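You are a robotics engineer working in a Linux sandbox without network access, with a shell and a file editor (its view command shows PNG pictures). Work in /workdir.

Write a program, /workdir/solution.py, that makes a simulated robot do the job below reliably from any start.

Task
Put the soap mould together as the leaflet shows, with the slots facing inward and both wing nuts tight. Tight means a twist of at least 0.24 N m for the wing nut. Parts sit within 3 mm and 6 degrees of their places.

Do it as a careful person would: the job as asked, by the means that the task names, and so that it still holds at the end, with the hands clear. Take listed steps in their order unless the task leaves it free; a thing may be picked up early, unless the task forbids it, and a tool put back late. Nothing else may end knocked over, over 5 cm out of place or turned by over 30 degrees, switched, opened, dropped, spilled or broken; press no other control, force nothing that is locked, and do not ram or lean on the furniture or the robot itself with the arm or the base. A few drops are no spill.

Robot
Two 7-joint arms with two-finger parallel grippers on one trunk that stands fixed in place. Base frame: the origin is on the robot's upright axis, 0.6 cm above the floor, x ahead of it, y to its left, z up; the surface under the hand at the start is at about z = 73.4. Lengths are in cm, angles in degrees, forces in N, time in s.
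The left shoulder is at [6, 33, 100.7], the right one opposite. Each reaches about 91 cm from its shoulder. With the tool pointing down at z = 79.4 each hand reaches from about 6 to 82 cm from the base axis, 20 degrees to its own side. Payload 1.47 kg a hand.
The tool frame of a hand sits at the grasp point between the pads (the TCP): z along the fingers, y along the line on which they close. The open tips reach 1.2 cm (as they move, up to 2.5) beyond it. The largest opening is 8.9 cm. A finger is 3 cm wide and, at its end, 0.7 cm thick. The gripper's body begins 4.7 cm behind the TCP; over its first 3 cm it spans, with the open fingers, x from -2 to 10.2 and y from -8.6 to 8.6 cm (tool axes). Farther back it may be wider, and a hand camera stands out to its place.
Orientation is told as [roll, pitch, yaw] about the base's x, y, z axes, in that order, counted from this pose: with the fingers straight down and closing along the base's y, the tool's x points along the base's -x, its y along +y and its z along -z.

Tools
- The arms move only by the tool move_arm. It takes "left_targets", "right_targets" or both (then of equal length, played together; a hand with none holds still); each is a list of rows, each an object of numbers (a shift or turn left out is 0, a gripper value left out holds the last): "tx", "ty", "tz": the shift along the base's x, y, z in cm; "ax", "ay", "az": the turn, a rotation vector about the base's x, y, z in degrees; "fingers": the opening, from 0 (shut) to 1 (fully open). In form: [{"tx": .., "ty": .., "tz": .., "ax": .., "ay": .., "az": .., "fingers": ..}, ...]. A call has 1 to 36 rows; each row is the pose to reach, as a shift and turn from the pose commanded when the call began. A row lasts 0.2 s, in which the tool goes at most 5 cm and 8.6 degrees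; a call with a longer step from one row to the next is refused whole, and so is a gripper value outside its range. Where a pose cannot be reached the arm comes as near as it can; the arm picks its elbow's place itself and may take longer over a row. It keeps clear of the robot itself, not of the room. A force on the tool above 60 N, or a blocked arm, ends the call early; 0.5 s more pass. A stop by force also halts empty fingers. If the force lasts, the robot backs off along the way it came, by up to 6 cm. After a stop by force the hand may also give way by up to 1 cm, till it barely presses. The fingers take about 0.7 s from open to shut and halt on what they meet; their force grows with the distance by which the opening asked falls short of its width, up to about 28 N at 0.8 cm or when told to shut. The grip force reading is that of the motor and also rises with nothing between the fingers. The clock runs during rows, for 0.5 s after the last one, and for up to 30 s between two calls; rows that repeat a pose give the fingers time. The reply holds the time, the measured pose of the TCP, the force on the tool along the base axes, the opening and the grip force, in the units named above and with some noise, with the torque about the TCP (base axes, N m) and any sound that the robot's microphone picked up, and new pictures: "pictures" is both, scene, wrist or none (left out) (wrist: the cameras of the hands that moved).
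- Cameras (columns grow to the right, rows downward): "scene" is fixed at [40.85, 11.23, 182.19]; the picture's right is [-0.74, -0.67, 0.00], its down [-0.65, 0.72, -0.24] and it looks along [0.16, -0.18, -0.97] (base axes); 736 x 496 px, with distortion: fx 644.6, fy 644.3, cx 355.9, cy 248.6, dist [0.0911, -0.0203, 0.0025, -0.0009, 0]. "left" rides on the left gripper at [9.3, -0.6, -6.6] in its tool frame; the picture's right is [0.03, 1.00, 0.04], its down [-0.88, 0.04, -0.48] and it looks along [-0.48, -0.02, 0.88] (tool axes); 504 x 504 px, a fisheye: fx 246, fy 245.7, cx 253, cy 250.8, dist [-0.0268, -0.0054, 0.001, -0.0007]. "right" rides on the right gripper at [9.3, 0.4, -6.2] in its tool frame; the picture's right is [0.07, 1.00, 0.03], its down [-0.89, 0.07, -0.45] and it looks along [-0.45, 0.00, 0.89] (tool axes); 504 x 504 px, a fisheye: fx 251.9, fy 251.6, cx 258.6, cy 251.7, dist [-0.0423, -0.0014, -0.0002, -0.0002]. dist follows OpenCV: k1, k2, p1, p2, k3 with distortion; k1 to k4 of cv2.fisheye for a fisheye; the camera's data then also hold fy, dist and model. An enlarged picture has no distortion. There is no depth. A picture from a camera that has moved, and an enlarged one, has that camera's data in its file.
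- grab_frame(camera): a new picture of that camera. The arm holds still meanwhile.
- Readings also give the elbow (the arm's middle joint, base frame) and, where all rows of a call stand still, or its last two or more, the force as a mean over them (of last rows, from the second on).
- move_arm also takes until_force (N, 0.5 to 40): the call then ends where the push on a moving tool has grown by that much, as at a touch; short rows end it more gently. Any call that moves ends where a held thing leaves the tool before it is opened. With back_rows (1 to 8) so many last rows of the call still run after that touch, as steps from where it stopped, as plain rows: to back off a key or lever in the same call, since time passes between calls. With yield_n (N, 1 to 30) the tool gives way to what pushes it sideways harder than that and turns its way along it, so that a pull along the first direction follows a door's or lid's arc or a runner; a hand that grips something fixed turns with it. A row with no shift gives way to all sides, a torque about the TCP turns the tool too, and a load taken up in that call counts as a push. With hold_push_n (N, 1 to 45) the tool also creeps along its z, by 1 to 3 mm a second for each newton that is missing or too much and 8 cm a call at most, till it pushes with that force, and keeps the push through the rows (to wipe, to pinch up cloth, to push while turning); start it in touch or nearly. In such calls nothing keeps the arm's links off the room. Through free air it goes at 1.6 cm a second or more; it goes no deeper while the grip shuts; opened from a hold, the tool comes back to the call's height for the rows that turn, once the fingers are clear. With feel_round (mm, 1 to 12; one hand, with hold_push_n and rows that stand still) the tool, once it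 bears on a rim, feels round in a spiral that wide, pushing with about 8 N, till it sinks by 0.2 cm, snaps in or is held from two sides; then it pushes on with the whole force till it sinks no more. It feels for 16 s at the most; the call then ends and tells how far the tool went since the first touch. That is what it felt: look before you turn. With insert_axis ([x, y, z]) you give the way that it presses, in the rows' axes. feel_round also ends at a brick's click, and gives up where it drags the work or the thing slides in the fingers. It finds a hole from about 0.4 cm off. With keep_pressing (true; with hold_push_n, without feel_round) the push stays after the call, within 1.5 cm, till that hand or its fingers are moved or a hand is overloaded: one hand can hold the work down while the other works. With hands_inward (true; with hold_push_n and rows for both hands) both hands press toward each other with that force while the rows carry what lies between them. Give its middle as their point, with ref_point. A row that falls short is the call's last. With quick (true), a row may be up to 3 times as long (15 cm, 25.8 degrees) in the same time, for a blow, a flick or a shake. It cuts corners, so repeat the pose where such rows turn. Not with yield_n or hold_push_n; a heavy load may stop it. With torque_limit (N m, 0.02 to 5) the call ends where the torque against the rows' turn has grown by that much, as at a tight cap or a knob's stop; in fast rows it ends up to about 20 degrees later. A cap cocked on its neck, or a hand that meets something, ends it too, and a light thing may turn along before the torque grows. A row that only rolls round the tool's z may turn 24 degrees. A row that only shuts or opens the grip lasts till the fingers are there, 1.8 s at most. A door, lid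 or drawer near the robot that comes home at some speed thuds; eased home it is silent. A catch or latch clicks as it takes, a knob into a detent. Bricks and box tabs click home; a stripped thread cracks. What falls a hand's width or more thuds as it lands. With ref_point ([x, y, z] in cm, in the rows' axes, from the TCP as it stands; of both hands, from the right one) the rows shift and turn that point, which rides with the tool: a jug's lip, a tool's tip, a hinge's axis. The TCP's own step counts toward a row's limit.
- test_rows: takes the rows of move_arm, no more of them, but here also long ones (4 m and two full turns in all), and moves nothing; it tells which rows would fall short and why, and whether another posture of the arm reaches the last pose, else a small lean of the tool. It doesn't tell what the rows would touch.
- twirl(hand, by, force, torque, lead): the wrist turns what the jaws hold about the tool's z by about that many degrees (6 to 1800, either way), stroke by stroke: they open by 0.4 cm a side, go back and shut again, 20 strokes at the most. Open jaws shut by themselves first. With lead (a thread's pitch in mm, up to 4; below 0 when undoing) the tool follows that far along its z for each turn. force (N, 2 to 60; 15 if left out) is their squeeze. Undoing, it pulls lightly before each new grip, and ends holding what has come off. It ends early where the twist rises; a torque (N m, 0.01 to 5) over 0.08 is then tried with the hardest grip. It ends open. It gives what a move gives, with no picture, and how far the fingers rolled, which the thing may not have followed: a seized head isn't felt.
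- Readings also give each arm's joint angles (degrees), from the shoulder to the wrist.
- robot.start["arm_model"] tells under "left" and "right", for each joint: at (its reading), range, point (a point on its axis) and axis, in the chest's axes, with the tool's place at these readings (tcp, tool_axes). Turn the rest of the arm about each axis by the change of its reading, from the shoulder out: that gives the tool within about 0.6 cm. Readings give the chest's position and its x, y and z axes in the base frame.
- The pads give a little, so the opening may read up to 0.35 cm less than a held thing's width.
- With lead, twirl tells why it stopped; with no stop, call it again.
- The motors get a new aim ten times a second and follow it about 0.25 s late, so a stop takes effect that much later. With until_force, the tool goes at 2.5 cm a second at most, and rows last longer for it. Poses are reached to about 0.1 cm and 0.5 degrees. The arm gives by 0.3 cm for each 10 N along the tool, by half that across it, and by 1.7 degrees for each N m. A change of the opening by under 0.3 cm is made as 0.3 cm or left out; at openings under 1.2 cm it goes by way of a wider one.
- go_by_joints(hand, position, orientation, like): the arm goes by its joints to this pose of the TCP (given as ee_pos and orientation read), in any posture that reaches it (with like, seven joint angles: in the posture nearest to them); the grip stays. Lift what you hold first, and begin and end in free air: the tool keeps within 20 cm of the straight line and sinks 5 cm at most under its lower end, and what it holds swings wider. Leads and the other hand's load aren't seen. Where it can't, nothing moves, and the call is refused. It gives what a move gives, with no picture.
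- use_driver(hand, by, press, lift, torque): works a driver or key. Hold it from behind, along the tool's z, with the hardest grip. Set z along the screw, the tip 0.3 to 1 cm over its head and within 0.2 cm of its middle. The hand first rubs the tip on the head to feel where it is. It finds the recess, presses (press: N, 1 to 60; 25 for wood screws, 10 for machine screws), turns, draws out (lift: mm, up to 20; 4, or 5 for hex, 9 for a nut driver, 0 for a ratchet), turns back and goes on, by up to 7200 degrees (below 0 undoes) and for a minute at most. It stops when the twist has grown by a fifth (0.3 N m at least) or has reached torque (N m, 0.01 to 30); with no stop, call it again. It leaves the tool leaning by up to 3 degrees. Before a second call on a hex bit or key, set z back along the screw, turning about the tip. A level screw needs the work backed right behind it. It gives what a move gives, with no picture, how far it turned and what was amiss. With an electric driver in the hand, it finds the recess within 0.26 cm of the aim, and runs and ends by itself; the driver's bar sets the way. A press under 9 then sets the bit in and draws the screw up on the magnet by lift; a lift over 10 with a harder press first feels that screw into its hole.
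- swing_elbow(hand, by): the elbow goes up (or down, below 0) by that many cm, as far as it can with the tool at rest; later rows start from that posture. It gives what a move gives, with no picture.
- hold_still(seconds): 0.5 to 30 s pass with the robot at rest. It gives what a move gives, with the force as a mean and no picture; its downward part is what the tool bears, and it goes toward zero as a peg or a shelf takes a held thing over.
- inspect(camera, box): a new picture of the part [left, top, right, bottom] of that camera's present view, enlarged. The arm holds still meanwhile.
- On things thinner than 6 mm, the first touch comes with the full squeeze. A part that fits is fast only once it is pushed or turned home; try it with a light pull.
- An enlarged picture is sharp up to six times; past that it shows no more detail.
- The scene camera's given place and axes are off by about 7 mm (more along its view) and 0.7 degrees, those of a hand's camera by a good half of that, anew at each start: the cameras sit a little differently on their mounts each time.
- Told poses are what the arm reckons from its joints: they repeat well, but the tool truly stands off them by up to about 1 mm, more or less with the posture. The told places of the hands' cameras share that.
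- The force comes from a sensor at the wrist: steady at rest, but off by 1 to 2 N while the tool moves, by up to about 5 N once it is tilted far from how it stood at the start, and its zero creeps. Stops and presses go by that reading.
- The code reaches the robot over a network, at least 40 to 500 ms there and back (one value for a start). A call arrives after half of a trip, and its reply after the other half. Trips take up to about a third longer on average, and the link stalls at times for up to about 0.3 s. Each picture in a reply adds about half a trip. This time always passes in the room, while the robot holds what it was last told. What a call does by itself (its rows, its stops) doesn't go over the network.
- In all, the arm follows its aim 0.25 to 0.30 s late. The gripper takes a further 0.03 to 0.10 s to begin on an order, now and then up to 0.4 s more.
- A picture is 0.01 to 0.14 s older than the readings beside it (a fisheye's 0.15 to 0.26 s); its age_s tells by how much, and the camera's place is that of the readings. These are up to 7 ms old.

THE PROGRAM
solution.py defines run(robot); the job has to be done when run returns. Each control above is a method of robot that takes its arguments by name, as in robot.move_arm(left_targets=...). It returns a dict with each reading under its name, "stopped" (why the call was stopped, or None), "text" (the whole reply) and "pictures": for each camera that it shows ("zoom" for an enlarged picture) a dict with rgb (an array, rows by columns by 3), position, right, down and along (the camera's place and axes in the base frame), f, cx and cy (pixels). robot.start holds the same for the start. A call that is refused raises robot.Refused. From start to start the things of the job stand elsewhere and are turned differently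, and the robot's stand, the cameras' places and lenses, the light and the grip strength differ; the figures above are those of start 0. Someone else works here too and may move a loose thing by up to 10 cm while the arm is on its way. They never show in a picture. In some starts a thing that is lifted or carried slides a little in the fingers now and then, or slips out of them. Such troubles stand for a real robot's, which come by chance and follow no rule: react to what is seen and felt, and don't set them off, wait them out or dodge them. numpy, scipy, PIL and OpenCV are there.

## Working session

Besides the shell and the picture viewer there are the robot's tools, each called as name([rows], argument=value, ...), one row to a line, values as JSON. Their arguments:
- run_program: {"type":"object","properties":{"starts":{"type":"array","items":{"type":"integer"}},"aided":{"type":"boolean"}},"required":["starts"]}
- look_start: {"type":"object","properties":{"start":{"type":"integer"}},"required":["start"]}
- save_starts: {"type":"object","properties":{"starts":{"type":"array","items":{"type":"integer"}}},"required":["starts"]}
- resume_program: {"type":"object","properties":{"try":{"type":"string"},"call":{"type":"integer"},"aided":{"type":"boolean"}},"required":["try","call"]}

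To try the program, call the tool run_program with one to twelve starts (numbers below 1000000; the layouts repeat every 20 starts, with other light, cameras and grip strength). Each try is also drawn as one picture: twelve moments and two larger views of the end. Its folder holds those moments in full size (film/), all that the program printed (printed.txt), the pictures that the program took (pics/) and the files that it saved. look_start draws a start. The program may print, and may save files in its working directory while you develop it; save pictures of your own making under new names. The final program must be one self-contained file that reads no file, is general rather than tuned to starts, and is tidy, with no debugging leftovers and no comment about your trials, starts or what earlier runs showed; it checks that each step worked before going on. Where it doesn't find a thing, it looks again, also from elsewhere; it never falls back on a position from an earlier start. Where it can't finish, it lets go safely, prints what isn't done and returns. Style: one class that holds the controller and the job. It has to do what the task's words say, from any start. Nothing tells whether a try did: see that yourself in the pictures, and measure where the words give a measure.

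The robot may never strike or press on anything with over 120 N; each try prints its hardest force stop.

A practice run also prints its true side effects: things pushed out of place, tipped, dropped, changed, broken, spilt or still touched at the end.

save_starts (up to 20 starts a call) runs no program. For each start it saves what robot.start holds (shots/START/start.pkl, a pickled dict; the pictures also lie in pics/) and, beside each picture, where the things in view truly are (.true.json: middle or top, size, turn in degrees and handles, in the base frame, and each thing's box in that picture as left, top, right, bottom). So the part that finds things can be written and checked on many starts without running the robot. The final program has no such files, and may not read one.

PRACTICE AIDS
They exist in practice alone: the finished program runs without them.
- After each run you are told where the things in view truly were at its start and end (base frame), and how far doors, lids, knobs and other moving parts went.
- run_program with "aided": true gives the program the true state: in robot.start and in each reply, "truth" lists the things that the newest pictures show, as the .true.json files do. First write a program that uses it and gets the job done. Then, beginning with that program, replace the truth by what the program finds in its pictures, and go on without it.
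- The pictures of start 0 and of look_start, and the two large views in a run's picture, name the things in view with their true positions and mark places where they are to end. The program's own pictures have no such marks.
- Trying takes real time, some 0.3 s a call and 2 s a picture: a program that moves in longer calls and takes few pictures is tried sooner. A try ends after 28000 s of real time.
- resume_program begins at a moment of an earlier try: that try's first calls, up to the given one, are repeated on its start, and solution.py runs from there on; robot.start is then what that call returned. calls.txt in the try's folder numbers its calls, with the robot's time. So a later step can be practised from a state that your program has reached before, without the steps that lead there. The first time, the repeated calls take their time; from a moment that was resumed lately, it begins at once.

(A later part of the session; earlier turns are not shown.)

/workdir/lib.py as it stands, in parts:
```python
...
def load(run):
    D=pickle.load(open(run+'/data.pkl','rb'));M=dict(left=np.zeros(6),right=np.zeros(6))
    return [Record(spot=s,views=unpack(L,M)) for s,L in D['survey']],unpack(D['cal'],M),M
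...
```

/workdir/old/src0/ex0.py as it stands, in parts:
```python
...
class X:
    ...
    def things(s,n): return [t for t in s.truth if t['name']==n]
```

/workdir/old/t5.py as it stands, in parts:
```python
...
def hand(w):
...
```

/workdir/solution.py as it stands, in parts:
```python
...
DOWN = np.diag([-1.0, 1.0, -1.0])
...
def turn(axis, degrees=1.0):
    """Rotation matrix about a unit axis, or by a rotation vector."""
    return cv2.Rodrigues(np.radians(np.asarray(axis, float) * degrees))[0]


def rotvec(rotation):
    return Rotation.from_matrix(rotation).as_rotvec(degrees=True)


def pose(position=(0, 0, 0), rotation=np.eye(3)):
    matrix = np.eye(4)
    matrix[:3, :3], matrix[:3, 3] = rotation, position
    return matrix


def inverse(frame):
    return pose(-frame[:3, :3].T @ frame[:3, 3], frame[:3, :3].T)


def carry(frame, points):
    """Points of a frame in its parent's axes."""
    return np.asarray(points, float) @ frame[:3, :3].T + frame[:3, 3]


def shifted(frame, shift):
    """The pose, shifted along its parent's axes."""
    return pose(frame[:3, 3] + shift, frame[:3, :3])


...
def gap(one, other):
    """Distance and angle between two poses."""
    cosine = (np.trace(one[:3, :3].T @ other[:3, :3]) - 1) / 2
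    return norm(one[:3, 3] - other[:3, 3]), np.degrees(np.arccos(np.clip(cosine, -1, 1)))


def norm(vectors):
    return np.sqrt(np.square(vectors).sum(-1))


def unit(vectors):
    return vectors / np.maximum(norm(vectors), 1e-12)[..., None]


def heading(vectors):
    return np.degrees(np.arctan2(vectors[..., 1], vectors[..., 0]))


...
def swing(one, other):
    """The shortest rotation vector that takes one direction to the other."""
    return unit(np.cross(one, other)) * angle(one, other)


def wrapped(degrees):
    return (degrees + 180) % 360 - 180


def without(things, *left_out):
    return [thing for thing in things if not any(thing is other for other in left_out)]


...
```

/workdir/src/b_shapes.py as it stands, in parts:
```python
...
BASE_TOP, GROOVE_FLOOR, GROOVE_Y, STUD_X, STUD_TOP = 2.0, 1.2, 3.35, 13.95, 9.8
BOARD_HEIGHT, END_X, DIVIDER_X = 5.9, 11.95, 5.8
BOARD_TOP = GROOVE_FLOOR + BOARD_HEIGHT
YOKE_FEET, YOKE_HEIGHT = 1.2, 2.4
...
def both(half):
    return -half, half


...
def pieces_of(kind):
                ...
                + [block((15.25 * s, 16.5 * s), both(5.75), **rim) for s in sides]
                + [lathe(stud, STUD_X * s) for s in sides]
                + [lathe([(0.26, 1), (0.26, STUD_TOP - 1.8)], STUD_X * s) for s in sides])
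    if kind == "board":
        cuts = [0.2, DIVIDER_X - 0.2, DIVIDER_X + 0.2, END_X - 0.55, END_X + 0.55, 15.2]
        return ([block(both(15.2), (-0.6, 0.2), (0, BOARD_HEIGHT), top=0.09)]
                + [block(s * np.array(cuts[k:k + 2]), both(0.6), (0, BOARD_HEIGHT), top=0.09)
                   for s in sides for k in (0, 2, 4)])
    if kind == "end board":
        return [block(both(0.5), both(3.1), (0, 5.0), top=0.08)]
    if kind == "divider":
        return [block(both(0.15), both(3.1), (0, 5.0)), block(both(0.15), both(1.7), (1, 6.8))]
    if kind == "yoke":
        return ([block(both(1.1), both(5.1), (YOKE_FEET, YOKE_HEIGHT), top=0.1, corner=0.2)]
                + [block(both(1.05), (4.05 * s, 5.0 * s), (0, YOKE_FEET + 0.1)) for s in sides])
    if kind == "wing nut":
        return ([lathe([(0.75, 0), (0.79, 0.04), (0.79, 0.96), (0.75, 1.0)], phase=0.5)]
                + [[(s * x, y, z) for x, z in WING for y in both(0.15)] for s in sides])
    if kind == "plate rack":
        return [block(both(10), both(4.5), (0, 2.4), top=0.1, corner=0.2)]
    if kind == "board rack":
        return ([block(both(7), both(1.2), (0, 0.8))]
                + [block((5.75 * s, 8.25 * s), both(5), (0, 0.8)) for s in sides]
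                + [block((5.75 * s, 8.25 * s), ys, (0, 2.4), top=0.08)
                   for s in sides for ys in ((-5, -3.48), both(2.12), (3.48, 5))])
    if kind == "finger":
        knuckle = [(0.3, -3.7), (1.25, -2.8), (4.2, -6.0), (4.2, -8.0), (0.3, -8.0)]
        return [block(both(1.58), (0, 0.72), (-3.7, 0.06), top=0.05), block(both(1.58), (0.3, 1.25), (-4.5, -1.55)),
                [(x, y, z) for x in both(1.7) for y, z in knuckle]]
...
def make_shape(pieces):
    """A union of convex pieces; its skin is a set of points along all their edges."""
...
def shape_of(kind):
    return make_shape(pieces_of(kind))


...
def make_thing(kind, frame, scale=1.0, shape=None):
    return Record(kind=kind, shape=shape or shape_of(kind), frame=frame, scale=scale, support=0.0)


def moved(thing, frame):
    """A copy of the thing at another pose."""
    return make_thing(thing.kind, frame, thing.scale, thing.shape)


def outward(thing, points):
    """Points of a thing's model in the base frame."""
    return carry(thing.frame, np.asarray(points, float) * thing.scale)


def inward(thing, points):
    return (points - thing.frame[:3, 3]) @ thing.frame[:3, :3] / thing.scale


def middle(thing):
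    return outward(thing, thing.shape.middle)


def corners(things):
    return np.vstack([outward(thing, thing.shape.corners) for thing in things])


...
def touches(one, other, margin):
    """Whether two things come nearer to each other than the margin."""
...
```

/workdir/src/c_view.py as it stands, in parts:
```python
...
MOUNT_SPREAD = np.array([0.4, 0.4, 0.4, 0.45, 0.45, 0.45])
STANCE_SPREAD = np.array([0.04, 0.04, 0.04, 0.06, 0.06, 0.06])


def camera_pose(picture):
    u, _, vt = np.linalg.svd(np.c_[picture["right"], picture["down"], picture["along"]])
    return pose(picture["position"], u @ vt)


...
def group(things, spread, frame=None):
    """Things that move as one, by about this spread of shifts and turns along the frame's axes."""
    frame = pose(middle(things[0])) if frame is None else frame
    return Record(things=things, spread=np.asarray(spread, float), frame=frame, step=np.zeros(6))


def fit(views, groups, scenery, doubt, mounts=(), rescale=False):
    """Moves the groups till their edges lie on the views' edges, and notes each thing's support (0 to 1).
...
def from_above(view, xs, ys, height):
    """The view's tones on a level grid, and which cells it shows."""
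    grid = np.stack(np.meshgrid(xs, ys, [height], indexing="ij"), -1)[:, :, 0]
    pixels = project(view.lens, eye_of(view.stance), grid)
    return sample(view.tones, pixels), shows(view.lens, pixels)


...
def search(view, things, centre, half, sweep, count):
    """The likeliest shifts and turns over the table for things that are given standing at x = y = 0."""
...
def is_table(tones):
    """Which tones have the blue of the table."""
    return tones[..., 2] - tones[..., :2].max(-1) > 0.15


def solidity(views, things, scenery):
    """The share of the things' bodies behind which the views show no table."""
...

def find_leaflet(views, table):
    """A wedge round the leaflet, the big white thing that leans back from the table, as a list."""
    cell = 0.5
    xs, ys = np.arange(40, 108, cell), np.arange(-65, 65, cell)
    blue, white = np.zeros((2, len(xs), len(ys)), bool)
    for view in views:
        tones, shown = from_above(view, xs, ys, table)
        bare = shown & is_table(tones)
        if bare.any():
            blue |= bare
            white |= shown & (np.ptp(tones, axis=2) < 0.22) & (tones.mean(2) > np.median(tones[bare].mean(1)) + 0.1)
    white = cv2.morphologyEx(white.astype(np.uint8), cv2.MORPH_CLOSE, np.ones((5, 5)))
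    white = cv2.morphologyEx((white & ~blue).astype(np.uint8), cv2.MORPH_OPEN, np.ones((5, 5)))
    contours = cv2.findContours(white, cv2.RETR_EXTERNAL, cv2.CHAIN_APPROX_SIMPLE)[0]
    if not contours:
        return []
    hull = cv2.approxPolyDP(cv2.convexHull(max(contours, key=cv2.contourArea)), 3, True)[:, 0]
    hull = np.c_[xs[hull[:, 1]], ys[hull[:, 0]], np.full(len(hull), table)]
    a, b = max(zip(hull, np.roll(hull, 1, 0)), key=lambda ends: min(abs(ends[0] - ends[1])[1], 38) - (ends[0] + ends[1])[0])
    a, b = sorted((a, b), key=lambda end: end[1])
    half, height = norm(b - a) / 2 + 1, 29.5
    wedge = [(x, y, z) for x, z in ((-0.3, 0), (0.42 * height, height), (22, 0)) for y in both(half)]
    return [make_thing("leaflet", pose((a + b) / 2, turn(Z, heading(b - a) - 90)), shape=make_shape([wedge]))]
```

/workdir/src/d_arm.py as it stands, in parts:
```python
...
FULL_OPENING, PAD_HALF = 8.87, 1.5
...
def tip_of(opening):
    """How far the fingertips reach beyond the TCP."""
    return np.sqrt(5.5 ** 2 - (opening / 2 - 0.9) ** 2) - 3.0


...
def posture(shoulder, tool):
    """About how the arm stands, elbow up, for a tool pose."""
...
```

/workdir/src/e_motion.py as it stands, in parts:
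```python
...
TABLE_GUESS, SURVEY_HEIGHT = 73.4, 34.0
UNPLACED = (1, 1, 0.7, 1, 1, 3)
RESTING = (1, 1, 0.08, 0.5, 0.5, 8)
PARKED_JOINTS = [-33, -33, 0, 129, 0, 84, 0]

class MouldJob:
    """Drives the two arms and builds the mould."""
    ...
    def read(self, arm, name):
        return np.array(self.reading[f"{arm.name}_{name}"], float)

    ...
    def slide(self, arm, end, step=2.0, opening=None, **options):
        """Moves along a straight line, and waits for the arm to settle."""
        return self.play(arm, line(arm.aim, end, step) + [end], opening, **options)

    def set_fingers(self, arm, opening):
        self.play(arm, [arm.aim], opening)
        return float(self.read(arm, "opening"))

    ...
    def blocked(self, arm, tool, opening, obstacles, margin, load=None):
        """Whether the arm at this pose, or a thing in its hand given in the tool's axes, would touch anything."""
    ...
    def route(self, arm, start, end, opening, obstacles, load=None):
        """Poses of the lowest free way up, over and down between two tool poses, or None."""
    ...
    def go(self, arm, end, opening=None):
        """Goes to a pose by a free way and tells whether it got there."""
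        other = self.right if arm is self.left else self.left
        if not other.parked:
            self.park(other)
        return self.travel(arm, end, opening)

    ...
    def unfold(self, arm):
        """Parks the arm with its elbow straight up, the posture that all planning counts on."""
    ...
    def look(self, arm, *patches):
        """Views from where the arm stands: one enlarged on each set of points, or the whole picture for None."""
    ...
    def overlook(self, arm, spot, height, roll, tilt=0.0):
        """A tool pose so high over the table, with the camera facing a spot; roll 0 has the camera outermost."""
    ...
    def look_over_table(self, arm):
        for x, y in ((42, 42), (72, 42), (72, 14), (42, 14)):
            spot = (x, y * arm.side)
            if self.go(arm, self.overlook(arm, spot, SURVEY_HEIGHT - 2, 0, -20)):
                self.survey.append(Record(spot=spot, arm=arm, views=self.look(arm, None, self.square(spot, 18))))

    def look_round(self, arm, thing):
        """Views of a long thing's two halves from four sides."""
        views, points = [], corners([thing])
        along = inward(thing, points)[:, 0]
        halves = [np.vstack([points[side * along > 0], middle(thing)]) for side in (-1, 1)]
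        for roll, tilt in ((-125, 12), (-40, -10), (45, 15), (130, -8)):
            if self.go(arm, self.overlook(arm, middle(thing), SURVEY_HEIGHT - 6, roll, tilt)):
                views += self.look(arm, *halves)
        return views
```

```bash
cd /workdir && python3 - <<'EOF'
p='src/c_view.py'; s=open(p).read()
a=s.index('def find_leaflet')
s=s[:a]+'''def chart_of(views, table):
    """A map of the table: the cells that some view shows bare, and those that are white and never bare."""
    xs, ys = np.arange(10, 108, CHART_CELL), np.arange(-70, 70, CHART_CELL)
    bare, white = np.zeros((2, len(xs), len(ys)), bool)
    for view in views:
        tones, shown = from_above(view, xs, ys, table)
        blue = shown & is_table(tones)
        if blue.any():
            bare |= blue
            white |= shown & (np.ptp(tones, axis=2) < 0.22) & (tones.mean(2) > np.median(tones[blue].mean(1)) + 0.1)
    white = cv2.morphologyEx(white.astype(np.uint8), cv2.MORPH_CLOSE, np.ones((5, 5))) & ~bare & (xs > 45)[:, None]
    white, bare = (cv2.morphologyEx(mask.astype(np.uint8), cv2.MORPH_OPEN, np.ones((5, 5))) for mask in (white, bare))
    return Record(xs=xs, ys=ys, bare=bare, white=white)


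def biggest_patch(chart, mask):
    """The corners of the convex outline of the biggest patch in a mask of the chart."""
    contours = cv2.findContours(mask, cv2.RETR_EXTERNAL, cv2.CHAIN_APPROX_SIMPLE)[0]
    if not contours:
        raise RuntimeError("the table and the leaflet are not in sight")
    hull = cv2.approxPolyDP(cv2.convexHull(max(contours, key=cv2.contourArea)), 3, True)[:, 0]
    return np.c_[chart.xs[hull[:, 1]], chart.ys[hull[:, 0]]]


def leaflet_on(chart, table):
    """A wedge round the leaflet, which leans back from the front edge of the white patch."""
    hull = biggest_patch(chart, chart.white)
    ends = max(zip(hull, np.roll(hull, 1, 0)), key=lambda e: min(abs(e[0] - e[1])[1], 38) - 0.5 * (e[0] + e[1])[0])
    a, b = sorted(ends, key=lambda end: end[1])
    half, height = norm(b - a) / 2 + 1, 29.5
    wedge = [(x, y, z) for x, z in ((-0.3, 0), (0.42 * height, height), (22, 0)) for y in both(half)]
    frame = pose((*(a + b) / 2, table), turn(Z, heading(b - a) - 90))
    return make_thing("leaflet", frame, shape=make_shape([wedge]))


'''
s=s.replace("STANCE_SPREAD = np.array([0.04, 0.04, 0.04, 0.06, 0.06, 0.06])\n","STANCE_SPREAD = np.array([0.04, 0.04, 0.04, 0.06, 0.06, 0.06])\nCHART_CELL = 0.5\n")
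open(p,'w').write(s)

p='src/b_shapes.py'; s=open(p).read()
s=s.replace("return Record(kind=kind, shape=shape or shape_of(kind), frame=frame, scale=scale, support=0.0)",
 "return Record(kind=kind, shape=shape or shape_of(kind), frame=frame, scale=scale, carrier=None, seat=None)")
open(p,'w').write(s)

p='src/d_arm.py'; s=open(p).read()
s+='''# ---------------------------------------------------------------- grasps and seats

# Ways to hold each part: the axis that the fingers close along, the width there,
# the points to hold (the best first), and how far below such a point the pads reach.
HOLDS = {
    "board": [(Y, 1.2, [(x, 0, 4.7) for x in (0, -2.5, 2.5, -4.5, 4.5)], 1.2)],
    "end board": [(X, 1.0, [(0, y, 4.35) for y in (0, -2.15, 2.15)], 0.7)],
    "divider": [(X, 0.3, [(0, 0, 6.0)], 0.7)],
    "yoke": [(X, 2.2, [(0, y, 1.9) for y in (0, -1, 1)], 0.5)],
    "wing nut": [(X, 3.74, [(0, 0, 1.7)], 0.8)],
}
# Each part's seats in the base's axes, in the leaflet's order, and the height over them at which it enters.
SEATS = {
    "board": [pose((0, s * GROOVE_Y, GROOVE_FLOOR), turn(Z, 90 + 90 * s)) for s in (-1, 1)],
    "end board": [pose((x, 0, BASE_TOP)) for x in both(END_X)],
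    "divider": [pose((x, 0, BASE_TOP)) for x in (0, *both(DIVIDER_X))],
    "yoke": [pose((x, 0, BOARD_TOP - YOKE_FEET)) for x in both(STUD_X)],
    "wing nut": [pose((x, 0, BOARD_TOP - YOKE_FEET + YOKE_HEIGHT)) for x in both(STUD_X)],
}
ENTRY = {"board": 0.8, "end board": 5.1, "divider": 5.1, "yoke": 2.7, "wing nut": 1.5}
SPINS = {"board": (0,), "end board": (0, 180), "divider": (0, 180), "yoke": (0, 180), "wing nut": range(0, 360, 30)}


def grasps(part, table, twists=(0,)):
    """Tool poses that take the part where it lies. A twisted one turns the part as the fingers close."""
    for axis, width, points, bite in HOLDS[part.kind]:
        if abs(part.frame[2, :3] @ axis) > 0.6:
            continue
        for (rank, point), twist, side, lean in product(enumerate(points), twists, (1, -1), range(-60, 61, 10)):
            anchor = outward(part, point)
            spin = pose(anchor, turn(Z, twist)) @ pose(-anchor)
            closing = side * spin[:3, :3] @ part.frame[:3, :3] @ axis
            up = unit(Z - closing[2] * closing)
            fingers = turn(closing, lean) @ -up
            across = np.cross(closing, fingers)
            edge = across if across @ up >= 0 else -across
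            below, slope = min(bite, anchor[2] - table - 0.22), max(np.tan(np.radians(abs(lean))), 1e-6)
            chord = min(below / slope, 2 * PAD_HALF * np.hypot(1, slope) - below * slope) - below * slope
            tip = anchor - below * up - chord / 2 * unit(edge - (edge @ up) * up) + PAD_HALF * edge
            tool = pose(tip - tip_of(width * part.scale) * fingers, np.c_[across, closing, fingers])
            yield Record(tool=tool, grip=inverse(tool) @ spin @ part.frame, width=width * part.scale, axis=side * axis,
                         opening=min(FULL_OPENING, width + 1.6 + 0.1 * abs(twist)), point=np.array(point),
                         cost=0.15 * ((rank + 1) // 2) + (lean / 35) ** 2 + abs(twist) / 25)


def pinched(part, grasp, tool):
    """A part's pose in the tool's axes once the pads have squared and centred it."""
    grip = inverse(tool) @ part.frame
    point = carry(grip, grasp.point * part.scale)
    rotation = turn(swing(grip[:3, :3] @ grasp.axis, Y)) @ grip[:3, :3]
    return pose(point * [1, 0, 1] - rotation @ grasp.point * part.scale, rotation)


def strain(stand):
    """A cost for postures near the ends of the arm's range."""
    return (max(0, stand.stretch - 56) / 8) ** 2 + (max(0, abs(stand.roll) - 130) / 30) ** 2 + (max(0, 35 - stand.flex) / 15) ** 2


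'''
open(p,'w').write(s)

p='src/e_motion.py'; s=open(p).read()
a=s.index("    def look_round")
s=s[:a]
s=s.replace("UNPLACED = (1, 1, 0.7, 1, 1, 3)\nRESTING = (1, 1, 0.08, 0.5, 0.5, 8)\n","""HOVER = 4.0
SURE = 0.42

# How far things may be off, as shifts along and turns about three axes.
UNPLACED = (1, 1, 0.7, 1, 1, 3)
RESTING = (1, 1, 0.08, 0.5, 0.5, 8)
STEADY = (0.3, 0.3, 0.05, 0.15, 0.15, 1)
SLOTTED = (0.08, 0.08, 0.03, 0.7, 0.7, 0.7)
IN_HAND = (0.3, 0.08, 0.3, 0.4, 3, 0.4)
""")
open(p,'w').write(s)
EOF
cat > src/f_find.py <<'EOF'
    # ------------------------------------------------------------ finding things

    def standing(self, kind, place=(0, 0, 0), rotation=np.eye(3), scale=None):
        """A thing at a place, given at nominal size, over the point x = y = 0 of the table."""
        scale = scale or self.scale
        return make_thing(kind, pose(np.multiply(place, scale) + self.table * Z, rotation), scale)

    def score(self, views, things, spread, doubt, frame=None, rescale=False):
        """Fits things that move as one, and tells from 0 to 1 how well the views bear them out."""
        support = fit(views, [group(things, spread, frame)], self.obstacles(), doubt, rescale=rescale)
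        return support * solidity(views, things, self.obstacles()) ** 3

    def sightings(self, views, things, spot, half, sweep, count=4, rescale=False):
        """Likely places of things that stand together, best first."""
        found = []
        for _, frame in search(views[-1], things, spot, (half, half), sweep, count):
            copies = [moved(thing, frame @ thing.frame) for thing in things]
            score = self.score(views, copies, UNPLACED if rescale else RESTING, 0.3, rescale=rescale)
            found.append(Record(things=copies, score=score))
        return sorted(found, key=lambda each: -each.score)

    def has_room(self, things):
        """Whether things could be where they are: over the table and not inside anything else."""
        return (cv2.pointPolygonTest(self.table_edge, middle(things[0])[:2].tolist(), False) > 0
                and not any(touches(thing, other, -0.25) for thing in things for other in self.obstacles()))

    def chart_table(self):
        self.chart = chart_of([station.views[0] for station in self.survey], self.table)
        self.table_edge = biggest_patch(self.chart, self.chart.bare).astype(np.float32)
        self.screens = [leaflet_on(self.chart, self.table)]

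    def find_base(self):
        found = []
        for station in sorted(self.survey, key=lambda each: norm(np.subtract(each.spot, (40, 0)))):
            for scale in (0.94, 1.0):
                base = self.standing("base", scale=scale)
                found += self.sightings(station.views[:1], [base], station.spot, 22, 180, 3, rescale=True)
            best = max(found, key=lambda each: each.score)
            if best.score > 0.62:
                break
        if not found or best.score < SURE:
            raise RuntimeError("the base is not in sight")
        self.base = best.things[0]
        self.things = [self.base]

    def calibrate(self):
        """Corrects both cameras' mounts, the things' size and the table's height by views all round the base."""
        views, points = [], corners([self.base])
        along = inward(self.base, points)[:, 0]
        halves = [np.vstack([points[side * along > 0], middle(self.base)]) for side in (-1, 1)]
        for arm in (self.right, self.left):
            own = [station.views[0] for station in self.survey if station.arm is arm]
            for height, roll, tilt in ((32, -125, 12), (17, -45, -12), (30, 40, -25), (17, 125, 8), (17, 0, 5)):
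                if self.go(arm, self.overlook(arm, middle(self.base), height, roll, tilt)):
                    own += self.look(arm, *halves)
                    fit(own, [group([self.base], UNPLACED)], self.screens, 0.6, [arm.mount], rescale=True)
            views += own
        support = fit(views, [group([self.base], UNPLACED)], self.screens, 0.1, [a.mount for a in self.arms], True)
        if support < SURE:
            raise RuntimeError("the views of the base do not agree")
        self.table, self.scale = self.base.frame[2, 3], self.base.scale

    def find_all(self, things, count, sweep, zoomed):
        """Adds so many of a thing, or of a rack with its parts, as the survey shows them."""
        found = [each for station in self.survey
                 for each in self.sightings(station.views[:1 + zoomed], things, station.spot, 18, sweep)]
        for each in sorted(found, key=lambda each: -each.score):
            if count and each.score > SURE and self.has_room(each.things):
                for rider in each.things[1:]:
                    rider.carrier = each.things[0]
                self.things += each.things
                count -= 1
        return count == 0

    def take_stock(self):
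        """Finds the base, the leaflet, the racks with their parts, the yokes and the nuts."""
        for arm in self.arms:
            self.unfold(arm)
        for arm in self.arms:
            self.look_over_table(arm)
        self.chart_table()
        self.find_base()
        self.calibrate()
        self.chart_table()
        boards = [self.standing("board", (0, y, 0.8)) for y in both(2.8)]
        plates = ([self.standing("end board", (x, 0, 0.6)) for x in both(8)]
                  + [self.standing("divider", (x, 0, 0.6)) for x in (-4, 0, 4)])
        self.find_all([self.standing("board rack")] + boards, 1, 180, False)
        self.find_all([self.standing("plate rack")] + plates, 1, 180, False)
        self.find_all([self.standing("yoke")], 2, 180, True)
        self.find_all([self.standing("wing nut", (0, 1, 0.79), turn(X, 90))], 2, 360, True)

    def family(self, carrier):
        """A rack or the base, with the parts that it carries."""
        return [carrier] + [thing for thing in self.things if thing.carrier is carrier]

    def near(self, thing, point, radius):
        """The part of a thing's outline that lies within a radius of a point."""
        points = outward(thing, thing.shape.skin)
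        return np.vstack([points[norm(points - point) < radius], point])

    def confirm(self, arm, part, point):
        """Looks at a resting part from close by and corrects its pose; tells whether it is still about there."""
        views = self.look(arm, None, self.near(part, point, 7))
        before = [(thing, thing.frame) for thing in self.things]
        if part.carrier:
            self.score(views, self.family(part.carrier), STEADY, 0.4)
        if part.kind == "board":
            self.face_slots(views, part)
        if self.score(views, [part], SLOTTED if part.carrier else RESTING, 0.1 if part.carrier else 0.4) > SURE:
            return True
        for thing, frame in before:
            thing.frame = frame
        return False

    def face_slots(self, views, board):
        """Decides on which side the board has its slots."""
        frames, scores = [board.frame, board.frame @ pose(rotation=turn(Z, 180))], []
        for frame in frames:
            board.frame = frame
            scores.append(self.score(views, [board], SLOTTED, 0.1))
        board.frame = frames[np.argmax(scores)]

EOF
cat > src/g_work.py <<'EOF'
    # ------------------------------------------------------------ planning

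    def seat_of(self, kind, seat):
        """Where a seat is now; a plate's or a yoke's seat follows the boards as they stand in their grooves."""
        frame = SEATS[kind][seat].copy()
        frame[:3, 3] *= self.scale
        boards = [thing for thing in self.family(self.base) if thing.kind == "board"]
        if kind in ("end board", "divider") and len(boards) == 2:
            a, b = (inward(self.base, outward(board, (0, 0, BOARD_HEIGHT))) * self.scale
                    for board in sorted(boards, key=lambda board: board.seat))
            frame = pose(frame[:3, 3] + (a + b) / 2 * [1, 1, 0], turn(Z, heading(b - a) - 90))
        return self.base.frame @ frame

    def seat_goals(self, kind):
        taken = [thing.seat for thing in self.family(self.base) if thing.kind == kind]
        return [Record(frame=self.seat_of(kind, seat) @ pose(rotation=turn(Z, spin)), seat=seat, spin=spin, cost=0,
                       hover=ENTRY[kind] + 1.3, leeway=3.2 if ENTRY[kind] > 5 else 0)
                for seat in range(len(SEATS[kind])) if seat not in taken for spin in SPINS[kind]]

    def free_spots(self, part, room, count):
        """Points of the bare table within easy reach, with so much room round them."""
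        bare = cv2.morphologyEx(self.chart.bare, cv2.MORPH_CLOSE, np.ones((9, 9)))
        clear = cv2.distanceTransform(bare, cv2.DIST_L2, 3) * CHART_CELL
        grid = np.stack(np.meshgrid(self.chart.xs, self.chart.ys, [self.table], indexing="ij"), -1)[::4, ::4, 0]
        spots, clear = grid[clear[::4, ::4] > room], clear[::4, ::4][clear[::4, ::4] > room]
        for thing in without(self.things, part):
            clear = np.minimum(clear, norm(spots[:, None, :2] - outward(thing, thing.shape.skin[::7])[:, :2]).min(1))
        reach = np.min([norm(spots[:, :2] - arm.shoulder[:2]) for arm in self.arms], axis=0)
        costs = np.abs(reach - 48) / 10 + norm(spots - middle(part)) / 40 - np.minimum(clear, 14) / 4
        chosen = []
        for k in np.argsort(costs):
            if clear[k] > room and len(chosen) < count and all(norm(spots[k] - spot) > 8 for spot in chosen):
                chosen.append(spots[k])
        return chosen

    def table_goals(self, part, rests):
        """Goals on the bare table for a part that is to rest there in one of these (rotation, cost) ways."""
        goals = []
        for (rank, spot), (rotation, cost) in product(enumerate(self.free_spots(part, part.shape.radius + 3, 4)), rests):
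            points = part.shape.corners * part.scale @ rotation.T
            rest = pose((0, 0, -points[:, 2].min()), rotation)
            goals += [Record(frame=pose(spot, turn(Z, yaw)) @ rest, seat=None, cost=cost + 0.2 * rank, hover=HOVER, leeway=0.3)
                      for yaw in range(0, 360, 30)]
        return goals

    def reachable(self, arm, *tools):
        """The strain of these tool poses, or None if one is out of reach."""
        stands = [posture(arm.shoulder, tool) for tool in tools]
        return max(map(strain, stands)) if all(map(in_reach, stands)) else None

    def shortfall(self, arm, tool, grasp, goal, obstacles):
        """How far over its goal a part has to be let go for the hand to stay clear, or None if too far."""
        for short in np.arange(0, goal.leeway + 0.1, 0.3):
            if not self.blocked(arm, shifted(tool, short * Z), grasp.width + 0.7, obstacles, 0.08):
                return short
        return None

    def plan(self, part, goals, twists=(0,)):
        """The cheapest arm, grasp and goal with which the part can be taken and put down, or None."""
        obstacles, options = self.obstacles(part), []
        frames = np.array([goal.frame for goal in goals]).reshape(-1, 4, 4)
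        for grasp, arm in product(grasps(part, self.table, twists), self.arms):
            cost = self.reachable(arm, grasp.tool, shifted(grasp.tool, HOVER * Z))
            if cost is not None:
                take = Record(arm=arm, grasp=grasp, free=None)
                tools = frames @ inverse(grasp.grip)
                leans = np.degrees(np.arccos(np.clip(-tools[:, 2, 2], -1, 1)))
                turned = np.abs(wrapped(heading(tools[:, :3, 1]) - heading(grasp.tool[:3, 1])))
                costs = cost + grasp.cost + (leans / 35) ** 2 + turned / 500 + 0.1 * (arm.side * middle(part)[1] < 0)
                options += [(costs[k] + goal.cost, take, goal, tools[k]) for k, goal in enumerate(goals) if leans[k] < 63]
        plans = []
        for cost, take, goal, tool in sorted(options, key=lambda option: option[0]):
            if len(plans) > 5 or any(plan.cost < cost - 0.3 for plan in plans):
                break
            arm, grasp = take.arm, take.grasp
            if take.free is None:
                take.free = not any(self.blocked(arm, shifted(grasp.tool, rise * Z), grasp.opening, obstacles, margin)
                                    for rise, margin in ((0, 0.2), (HOVER, 0.5)))
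            extra = self.reachable(arm, tool, shifted(tool, goal.hover * Z)) if take.free else None
            short = None if extra is None else self.shortfall(arm, tool, grasp, goal, obstacles)
            if short is not None:
                plans.append(Record(arm=arm, grasp=grasp, goal=goal, tool=tool, cost=cost + extra + 0.4 * short))
        for plan in sorted(plans, key=lambda plan: plan.cost):
            start, end = shifted(plan.grasp.tool, HOVER * Z), shifted(plan.tool, plan.goal.hover * Z)
            if self.route(plan.arm, start, end, plan.grasp.width, obstacles, moved(part, plan.grasp.grip)):
                return plan
        return None

    # ------------------------------------------------------------ taking and putting down

    def pick(self, part, plan):
        """Takes the part and lifts it; tells whether it is in the hand."""
        arm, grasp, planned = plan.arm, plan.grasp, part.frame
        if not self.go(arm, shifted(grasp.tool, HOVER * Z), grasp.opening):
            return False
        if not self.confirm(arm, part, outward(part, grasp.point)):
            return False
        distance, degrees = gap(planned, part.frame)
        if distance > 1 or degrees > 10:
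            return False
        tool = part.frame @ inverse(planned) @ grasp.tool
        hover = shifted(tool, HOVER * Z)
        self.slide(arm, shifted(tool, (HOVER - 1) * Z))
        if self.slide(arm, tool, 0.4, until_force=6):
            width = self.set_fingers(arm, 0)
            if -0.45 < width - grasp.width < 0.25 and width > 0.4 * grasp.width:
                arm.load, arm.grip, part.carrier, part.seat = part, pinched(part, grasp, self.tool(arm)), None, None
                self.slide(arm, hover, 0.5)
                return True
            self.set_fingers(arm, grasp.opening)
        self.slide(arm, hover)
        return False

    def see_load(self, arm, views, doubt):
        """Corrects the pose of the part in the hand; tells whether it is there."""
        tool = self.tool(arm)
        frame = tool @ pose((0, 0, 1.5))
        seen = self.score(views, [arm.load], IN_HAND, doubt, frame) > SURE
        if seen:
            arm.grip = inverse(tool) @ arm.load.frame
        return seen

    def see_mould(self, views):
        """Corrects the poses of the base and of the boards in it; tells whether it is there."""
        family = self.family(self.base)
        seen = self.score(views, family, STEADY, 0.25) > SURE
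        boards = [group([thing], SLOTTED, thing.frame) for thing in family if thing.kind == "board"]
        if seen and boards:
            fit(views, boards, self.obstacles(), 0.08)
        return seen

    def load_views(self, arm):
        """Views of the part in the hand and of what lies under it."""
        part, tip = arm.load, carry(self.tool(arm), (0, 0, 2))
        points = self.near(part, tip, 9)
        foot = points[points[:, 2] < points[:, 2].min() + 0.5]
        return self.look(arm, None, points, np.vstack([foot + offset for offset in product((-1, 1), (-1, 1), (0, -2))]))

    def line_up(self, arm, goal):
        """Brings the part in the hand over its seat; returns the tool's pose with the part seated."""
        part = arm.load
        for _ in range(4):
            views = self.load_views(arm)
            if not (self.see_load(arm, views, 0.2) and self.see_mould(views)):
                return None
            seat = self.seat_of(part.kind, goal.seat) @ pose(rotation=turn(Z, goal.spin))
            tool = seat @ inverse(arm.grip)
            off = carry(inverse(seat), outward(part, part.shape.box[::2]))[:, :2] - part.shape.box[::2, :2] * part.scale
            if np.abs(off).max() < 0.25:
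                return tool
            self.slide(arm, shifted(tool, goal.hover * seat[:3, 2]))
        return None

    def lower(self, arm, tool, entry, short):
        """Lowers the hand gently till something bears it; returns how far over the tool pose it ended."""
        up = self.base.frame[:3, 2]
        heights = np.r_[entry + np.array([2.0, 1.4, 0.9, 0.6]), np.arange(entry + 0.4, entry - 0.5, -0.1)]
        heights = np.r_[heights, np.arange(entry - 0.5, short + 0.5, -0.4), np.arange(short + 0.4, short - 0.01, -0.1)]
        heights = np.minimum.accumulate(np.r_[heights[heights >= short], short, short])
        self.play(arm, [shifted(tool, height * up) for height in heights], until_force=5)
        return (self.tool(arm)[:3, 3] - tool[:3, 3]) @ up

    def let_go(self, arm, width, rise=HOVER):
        part, arm.load = arm.load, None
        self.set_fingers(arm, width + 0.7)
        self.slide(arm, shifted(arm.aim, rise * Z), 1.0)
        return part

    def insert(self, plan):
        """Carries the part in the hand to its seat and lowers it in; tells whether it went in."""
        arm, goal, part = plan.arm, plan.goal, plan.arm.load
        if not self.go(arm, shifted(goal.frame @ inverse(arm.grip), goal.hover * Z)):
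            return False
        for _ in range(4):
            tool = self.line_up(arm, goal)
            if tool is None:
                return False
            short = self.shortfall(arm, tool, plan.grasp, goal, self.obstacles(part)) or -0.1
            if self.lower(arm, tool, ENTRY[part.kind] * self.scale, short) < max(short, 0) + 0.25:
                self.let_go(arm, plan.grasp.width)
                part.frame, part.carrier, part.seat = tool @ arm.grip, self.base, goal.seat
                return True
            self.slide(arm, shifted(tool, goal.hover * Z), 1.0)
        return False

    def put_down(self, plan):
        """Sets the part in the hand down on the table."""
        arm = plan.arm
        tool = plan.goal.frame @ inverse(arm.grip)
        if not self.go(arm, shifted(tool, HOVER * Z)):
            return False
        self.lower(arm, tool, 0, 0)
        self.let_go(arm, plan.grasp.width + 1)
        return True

    def place(self, kind):
        part = min((thing for thing in self.things if thing.kind == kind and thing.seat is None), key=lambda thing: middle(thing)[0])
        for _ in range(3):
            plan = self.plan(part, self.seat_goals(kind))
            if plan and self.pick(part, plan):
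                if self.insert(plan):
                    return
                break
        raise RuntimeError("could not place " + kind)

    def run(self):
        self.take_stock()
        for kind in ("board", "end board", "divider", "yoke"):
            for _ in SEATS[kind]:
                self.place(kind)


EOF
cat > src/z_run.py <<'EOF'
def run(robot):
    MouldJob(robot).run()
EOF
cat > dev.py <<'EOF'

# ======== development hooks
import pickle,time,traceback,functools
np.set_printoptions(precision=2,suppress=True,linewidth=200)
LOG=open('log.txt','w');DUMP=dict(views=[],events=[]);LEVEL=[0]
def log(*a): print('  '*LEVEL[0],*a,file=LOG,flush=True)
def eul(F): return Rotation.from_matrix(F[:3,:3]).as_euler('xyz',degrees=True)
def brief(x):
    if isinstance(x,np.ndarray): return f"<{x[:3,3]}{eul(x).round(1)}>" if x.shape==(4,4) else (str(x) if x.size<8 else '..')
    if isinstance(x,(float,np.floating)): return f"{x:.3g}"
    if isinstance(x,Record):
        d=x.__dict__
        if 'shoulder' in d: return x.name
        if 'kind' in d: return x.kind+brief(x.frame)
        if 'tones' in d: return f"v{x.n}"
        if 'grasp' in d and 'goal' in d: return f"plan({x.arm.name} pt{x.grasp.point} at{brief(x.grasp.tool@pose(rotation=DOWN))} to{brief(x.tool@pose(rotation=DOWN))} seat {x.goal.seat} cost {x.cost:.2f})"
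        return '_'
    if isinstance(x,(list,tuple)): return '['+' '.join(map(brief,x[:4]))+(' ..' if len(x)>4 else '')+']'
    return str(x)
_mv=make_view
def make_view(picture,stance):
    v=_mv(picture,stance); v.n=len(DUMP['views'])
    DUMP['views'].append(dict(lens=v.lens.__dict__,told=camera_pose(picture),sid=len(DUMP['views']) if not hasattr(stance,'sid') else stance.sid,blinds=[(b.kind,b.frame) for b in stance.blinds],png=cv2.imencode('.png',np.asarray(picture['rgb'])[...,::-1])[1],hand='left' if stance.mount is JOB.left.mount else 'right'))
    stance.sid=DUMP['views'][-1]['sid']; return v
def snap(): return [(t.kind,t.frame.copy(),t.scale,t.seat) for t in JOB.things]
def trace(name,after=None,args=True):
    f=getattr(MouldJob,name,None)
    if f is None: return
    def g(self,*a,**k):
        if args: log(f"{name}({', '.join(map(brief,a))}) t={self.reading['t']:.0f} call={CALLS[0]} cpu={time.process_time():.0f}")
        n=len(DUMP['views']);before=snap();LEVEL[0]+=1
        try: r=f(self,*a,**k)
        finally: LEVEL[0]-=1
        log(f"{name} -> {brief(r)}",after(self,r,*a) if after else '')
        DUMP['events'].append(dict(name=name,views=(n,len(DUMP['views'])),before=before,after=snap(),mounts={x.name:x.mount.copy() for x in self.arms},table=self.table))
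        return r
    setattr(MouldJob,name,g)
CALLS=[0]
_note=MouldJob.note
def note(self,reply):
    CALLS[0]+=1
    extra=[l for l in reply.get('text','').split('\n') if l and not l.startswith(('t:','left_','right_','chest','picture','Picture')) and '.png' not in l]
    if reply.get('stopped') or extra: log('!',CALLS[0],reply.get('stopped'),' | '.join(extra)[:300])
    return _note(self,reply)
MouldJob.note=note
_score=MouldJob.score
def score(self,views,things,spread,doubt,*a,**k):
    F=things[0].frame;r=_score(self,views,things,spread,doubt,*a,**k)
    if doubt!=0.3: d=inverse(F)@things[0].frame;log('score',brief(views),things[0].kind,len(things),f'{r:.2f} sup {things[0].support:.2f} n {things[0].seen} moved',d[:3,3],rotvec(d[:3,:3]))
    return r
MouldJob.score=score
_play=MouldJob.play
def play(self,arm,tools,*a,**k):
    r=_play(self,arm,tools,*a,**k)
    if not r: log('play short',brief(tools[-1]@pose(rotation=DOWN)),'at',brief(self.tool(arm)@pose(rotation=DOWN)),self.read(arm,'force'),self.read(arm,'joint angles'))
    return r
MouldJob.play=play
trace('calibrate',lambda j,r:f"table {j.table:.2f} scale {j.scale:.4f} {j.left.mount} {j.right.mount} {brief(j.base)}")
trace('take_stock',lambda j,r:'\n'.join(brief(t) for t in j.obstacles()))
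for n in ('place','pick','insert','put_down','line_up','confirm','relocate','screw_on','recover','check_seat','find_again'): trace(n)
trace('plan',args=False);trace('set_fingers',args=False)
trace('lower',lambda j,r,arm,tool,entry,short:f"entry {entry:.2f} short {short:.2f} F {j.read(arm,'force')} off {carry(inverse(tool),j.tool(arm)[:3,3])[:2]} {rotvec(tool[:3,:3].T@j.tool(arm)[:3,:3])}",False)
def run(robot):
    global JOB
    JOB=MouldJob(robot)
    try:
        if 'EXPERIMENT' in globals(): EXPERIMENT(JOB)
        else: JOB.run()
    except Exception:
        log(traceback.format_exc()); print(traceback.format_exc()[-400:])
    finally:
        DUMP['final']=snap(); pickle.dump(DUMP,open('dump.pkl','wb'))
EOF
cat > build.sh <<'EOF'
#!/bin/bash
# build.sh [extra files]: dev build;  build.sh final: the clean program
cd /workdir
if [ "$1" = final ]; then cat src/[a-z]_*.py > solution.py; else cat src/[a-z]_*.py dev.py "$@" > solution.py; fi
python3 -m py_compile solution.py && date
EOF
chmod +x build.sh; ./build.sh
```

```text
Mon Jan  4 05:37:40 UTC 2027
```

run_program(starts=[0])

```text
start 0: the program ran to its end; ended at 187 s after 90 calls; force stops 0; side effects: none; picture: runs/011_start0/film.png
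truly, at the start (base frame, cm): mould base middle [53.0, -5.7, 78.3], turned -105.0 degrees; slotted board middle [66.4, -1.3, 77.2], turned -102.0 degrees; end board middle [60.7, 32.2, 76.5], turned 88.0 degrees; wooden yoke middle [60.8, -30.0, 74.6], turned 154.0 degrees; slotted board middle [71.9, -2.5, 77.2], turned -102.0 degrees; end board middle [60.0, 16.3, 76.5], turned 88.0 degrees; wooden yoke middle [71.9, -24.3, 74.6], turned -180.0 degrees; white divider middle [60.5, 28.2, 77.4], turned 88.0 degrees; white divider middle [60.3, 24.2, 77.4], turned 88.0 degrees; white divider middle [60.2, 20.3, 77.4], turned 88.0 degrees; wing nut middle [70.5, -41.4, 74.2], turned 58.0 degrees; wing nut middle [55.5, -27.7, 74.2], turned -12.0 degrees; divider rack middle [60.3, 24.2, 74.6], turned -92.0 degrees; board rack middle [69.1, -1.9, 74.6], turned -102.0 degrees
truly, at the end (base frame, cm): mould base middle [53.0, -5.7, 78.3], turned -105.0 degrees; slotted board middle [66.4, -1.3, 77.2], turned -102.0 degrees; end board middle [60.7, 32.2, 76.5], turned 88.0 degrees; wooden yoke middle [60.8, -30.0, 74.6], turned 154.0 degrees; slotted board middle [71.9, -2.5, 77.2], turned -102.0 degrees; end board middle [60.0, 16.3, 76.5], turned 88.0 degrees; wooden yoke middle [71.9, -24.3, 74.6], turned -180.0 degrees; white divider middle [60.5, 28.2, 77.4], turned 88.0 degrees; white divider middle [60.3, 24.2, 77.4], turned 88.0 degrees; white divider middle [60.2, 20.3, 77.4], turned 88.0 degrees; wing nut middle [70.5, -41.4, 74.2], turned 58.0 degrees; wing nut middle [55.5, -27.7, 74.2], turned -12.0 degrees; board rack middle [69.1, -1.9, 74.6], turned -102.0 degrees; leaflet middle [90.5, -10.3, 87.2], turned -102.0 degrees; divider rack middle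 [60.3, 24.2, 74.6], turned -92.0 degrees
 recent call last):
  File "solution.py", line 1328, in run
    else: JOB.run()
          ~~~~~~~^^
  File "solution.py", line 1256, in run
    self.place(kind)
    ~~~~~~~~~~^^^^^^
  File "solution.py", line 1292, in g
    try: r=f(self,*a,**k)
           ~^^^^^^^^^^^^^
  File "solution.py", line 1250, in place
    raise RuntimeError("could not place " + kind)
RuntimeError: could not place board
```

```bash
cd /workdir && cut -c1-220 runs/011_start0/log.txt | head -50
```

```text
 take_stock() t=0 call=0 cpu=0
   ! 1 None left joints allow a turn about the tool's z of: [20.0, -330.0]
   ! 3 None right joints allow a turn about the tool's z of: [350.0, -90.0]
   ! 5 None left joints allow a turn about the tool's z of: [240.0, -240.0]
   ! 6 None taken
   ! 7 None 1.76 times; it has an f, cx and cy of its own
   ! 8 None left joints allow a turn about the tool's z of: [180.0, -170.0]
   ! 9 None left hand out of reach, approached as far as the arm can: row 1
   ! 10 None taken
   ! 11 None 1.88 times; it has an f, cx and cy of its own
   ! 12 None left joints allow a turn about the tool's z of: [200.0, -170.0]
   ! 13 None left hand out of reach, approached as far as the arm can: row 1
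   ! 14 None taken
   ! 15 None 1.78 times; it has an f, cx and cy of its own
   ! 16 None left joints allow a turn about the tool's z of: [230.0, -230.0]
   ! 17 None left hand out of reach, approached as far as the arm can: row 1
   ! 18 None taken
   ! 19 None 1.62 times; it has an f, cx and cy of its own
   ! 20 None left joints allow a turn about the tool's z of: [260.0, -260.0]
   ! 21 None right joints allow a turn about the tool's z of: [240.0, -240.0]
   ! 22 None taken
   ! 23 None 1.85 times; it has an f, cx and cy of its own
   ! 24 None right joints allow a turn about the tool's z of: [170.0, -180.0]
   ! 25 None right hand out of reach, approached as far as the arm can: row 1
   ! 26 None taken
   ! 27 None 2.00 times; it has an f, cx and cy of its own
   ! 28 None right joints allow a turn about the tool's z of: [170.0, -200.0]
   ! 29 None right hand out of reach, approached as far as the arm can: row 1
   ! 30 None taken
   ! 31 None 1.65 times; it has an f, cx and cy of its own
   ! 32 None right joints allow a turn about the tool's z of: [230.0, -230.0]
   ! 33 None right hand out of reach, approached as far as the arm can: row 1
   ! 34 None taken
   ! 35 None 1.54 times; it has an f, cx and cy of its own
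   calibrate() t=50 call=35 cpu=3
     ! 36 None right joints allow a turn about the tool's z of: [60.0, -330.0]
     ! 37 None right hand out of reach, approached as far as the arm can: row 1
     ! 38 None 2.72 times; it has an f, cx and cy of its own
     ! 39 None 4.85 times; it has an f, cx and cy of its own
     ! 40 None right joints allow a turn about the tool's z of: [100.0, -270.0]
     ! 41 None right hand out of reach, approached as far as the arm can: row 1
     ! 42 None 2.01 times; it has an f, cx and cy of its own
     ! 43 None 2.01 times; it has an f, cx and cy of its own
     ! 44 None right joints allow a turn about the tool's z of: [240.0, -110.0]
     ! 45 None right hand out of reach, approached as far as the arm can: row 1
     ! 46 None 4.10 times; it has an f, cx and cy of its own
     ! 47 None 3.94 times; it has an f, cx and cy of its own
     ! 48 None right joints allow a turn about the tool's z of: [300.0, -80.0]
     ! 49 None right hand out of reach, approached as far as the arm can: row 1
     ! 50 None 2.19 times; it has an f, cx and cy of its own
```

```bash
cd /workdir && grep -v '^ *!' runs/011_start0/log.txt | cut -c1-200 | head -40; python3 - <<'EOF'
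p='/workdir/dev.py'; s=open(p).read()
s=s.replace("and '.png' not in l]","and '.png' not in l and 'joints allow' not in l and l!='taken' and 'of its own' not in l and not l.endswith('can: row 1')]")
open(p,'w').write(s)
EOF
```

```text
 take_stock() t=0 call=0 cpu=0
   calibrate() t=50 call=35 cpu=3
   calibrate -> None table 73.62 scale 0.9951 [ 0.31  0.41  0.04 -0.12  0.25  0.04] [-0.01  0.11 -0.62 -0.19 -0.29 -0.39] base<[52.96 -5.73 73.62][ 0.   0.  74.9]>
 take_stock -> None base<[52.96 -5.73 73.62][ 0.   0.  74.9]>
board rack<[69.12 -1.86 73.59][ 0.5 -0.1 78. ]>
board<[71.85 -2.44 74.36][ 0.5 -0.1 78. ]>
board<[66.4  -1.29 74.41][ 0.5 -0.1 78. ]>
plate rack<[60.27 24.39 73.62][-0.1 -0.1 87.6]>
end board<[59.94 16.43 74.2 ][-0.1 -0.1 87.6]>
end board<[60.61 32.34 74.23][-0.1 -0.1 87.6]>
divider<[60.1  20.41 74.21][-0.1 -0.1 87.6]>
divider<[60.27 24.38 74.22][-0.1 -0.1 87.6]>
divider<[60.44 28.36 74.22][-0.1 -0.1 87.6]>
yoke<[ 60.8  -29.92  73.62][  0.   -0.2 154.2]>
yoke<[ 71.82 -24.26  73.63][ 0.  -0.   0.2]>
wing nut<[ 69.6  -40.91  74.41][90.  -0.  58.3]>
wing nut<[ 55.78 -26.71  74.4 ][ 90.   -0.  -10.9]>
leaflet<[81.25 -8.5  73.62][  0.    0.  -11.4]>
 place(board) t=136 call=76 cpu=24
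   plan -> plan(right pt[0.  0.  4.7] at<[66.4  -1.57 80.6 ][  0.5 -10.   77.9]> to<[56.12 -6.85 81.01][ 0.  -9.9 74.9]> seat 0 cost 0.27) 
   pick(board<[66.4  -1.29 74.41][ 0.5 -0.1 78. ]>, plan(right pt[0.  0.  4.7] at<[66.4  -1.57 80.6 ][  0.5 -10.   77.9]> to<[56.12 -6.85 81.01][ 0.  -9.9 74.9]> seat 0 cost 0.27)) t=136 call=76 cpu=2
     confirm(right, board<[66.4  -1.29 74.41][ 0.5 -0.1 78. ]>, [66.44 -1.3  79.08]) t=166 call=80 cpu=24
       score [v36 v37] board rack 3 0.48 sup 0.44 n 573 moved [-0.06  0.01 -0.12] [-0.29  0.2  -0.05]
       score [v36 v37] board 1 0.48 sup 0.48 n 926 moved [ 0.04 -0.03  0.03] [-0.26  0.6  -0.05]
       score [v36 v37] board 1 0.59 sup 0.59 n 913 moved [0.06 0.04 0.02] [ 0.44 -0.42 -0.03]
       score [v36 v37] board 1 0.59 sup 0.59 n 913 moved [0.06 0.04 0.02] [ 0.44 -0.42 -0.03]
     confirm -> True 
   pick -> False 
   plan -> plan(right pt[0.  0.  4.7] at<[66.33 -1.61 80.48][   0.3   10.  -102. ]> to<[49.67 -5.13 81.01][  -0.    10.5 -105.1]> seat 1 cost 0.33) 
   pick(board<[66.41 -1.4  74.29][   0.3   -0.5 -102.1]>, plan(right pt[0.  0.  4.7] at<[66.33 -1.61 80.48][   0.3   10.  -102. ]> to<[49.67 -5.13 81.01][  -0.    10.5 -105.1]> seat 1 cost 0.33)) t=16
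     confirm(right, board<[66.41 -1.4  74.29][   0.3   -0.5 -102.1]>, [66.4  -1.35 78.97]) t=178 call=85 cpu=26
       score [v38 v39] board rack 3 0.45 sup 0.46 n 548 moved [ 0.03 -0.03  0.08] [-0.16 -0.39  0.4 ]
       score [v38 v39] board 1 0.42 sup 0.42 n 992 moved [-0.06  0.06 -0.02] [ 0.71  0.59 -0.01]
       score [v38 v39] board 1 0.47 sup 0.47 n 934 moved [ 0.03 -0.01  0.01] [ 0.23 -0.31 -0.37]
       score [v38 v39] board 1 0.47 sup 0.47 n 934 moved [ 0.03 -0.01  0.01] [ 0.23 -0.31 -0.37]
     confirm -> True 
   pick -> False 
   plan -> plan(right pt[0.  0.  4.7] at<[66.38 -1.65 80.57][ -0.2 -10.   78. ]> to<[56.12 -6.85 81.01][ 0.  -9.8 74.9]> seat 0 cost 0.25) 
   pick(board<[66.46 -1.38 74.38][-0.2 -0.2 78. ]>, plan(right pt[0.  0.  4.7] at<[66.38 -1.65 80.57][ -0.2 -10.   78. ]> to<[56.12 -6.85 81.01][ 0.  -9.8 74.9]> seat 0 cost 0.25)) t=178 call=87 cpu=2
     confirm(right, board<[66.46 -1.38 74.38][-0.2 -0.2 78. ]>, [66.44 -1.39 79.05]) t=186 call=88 cpu=27
```

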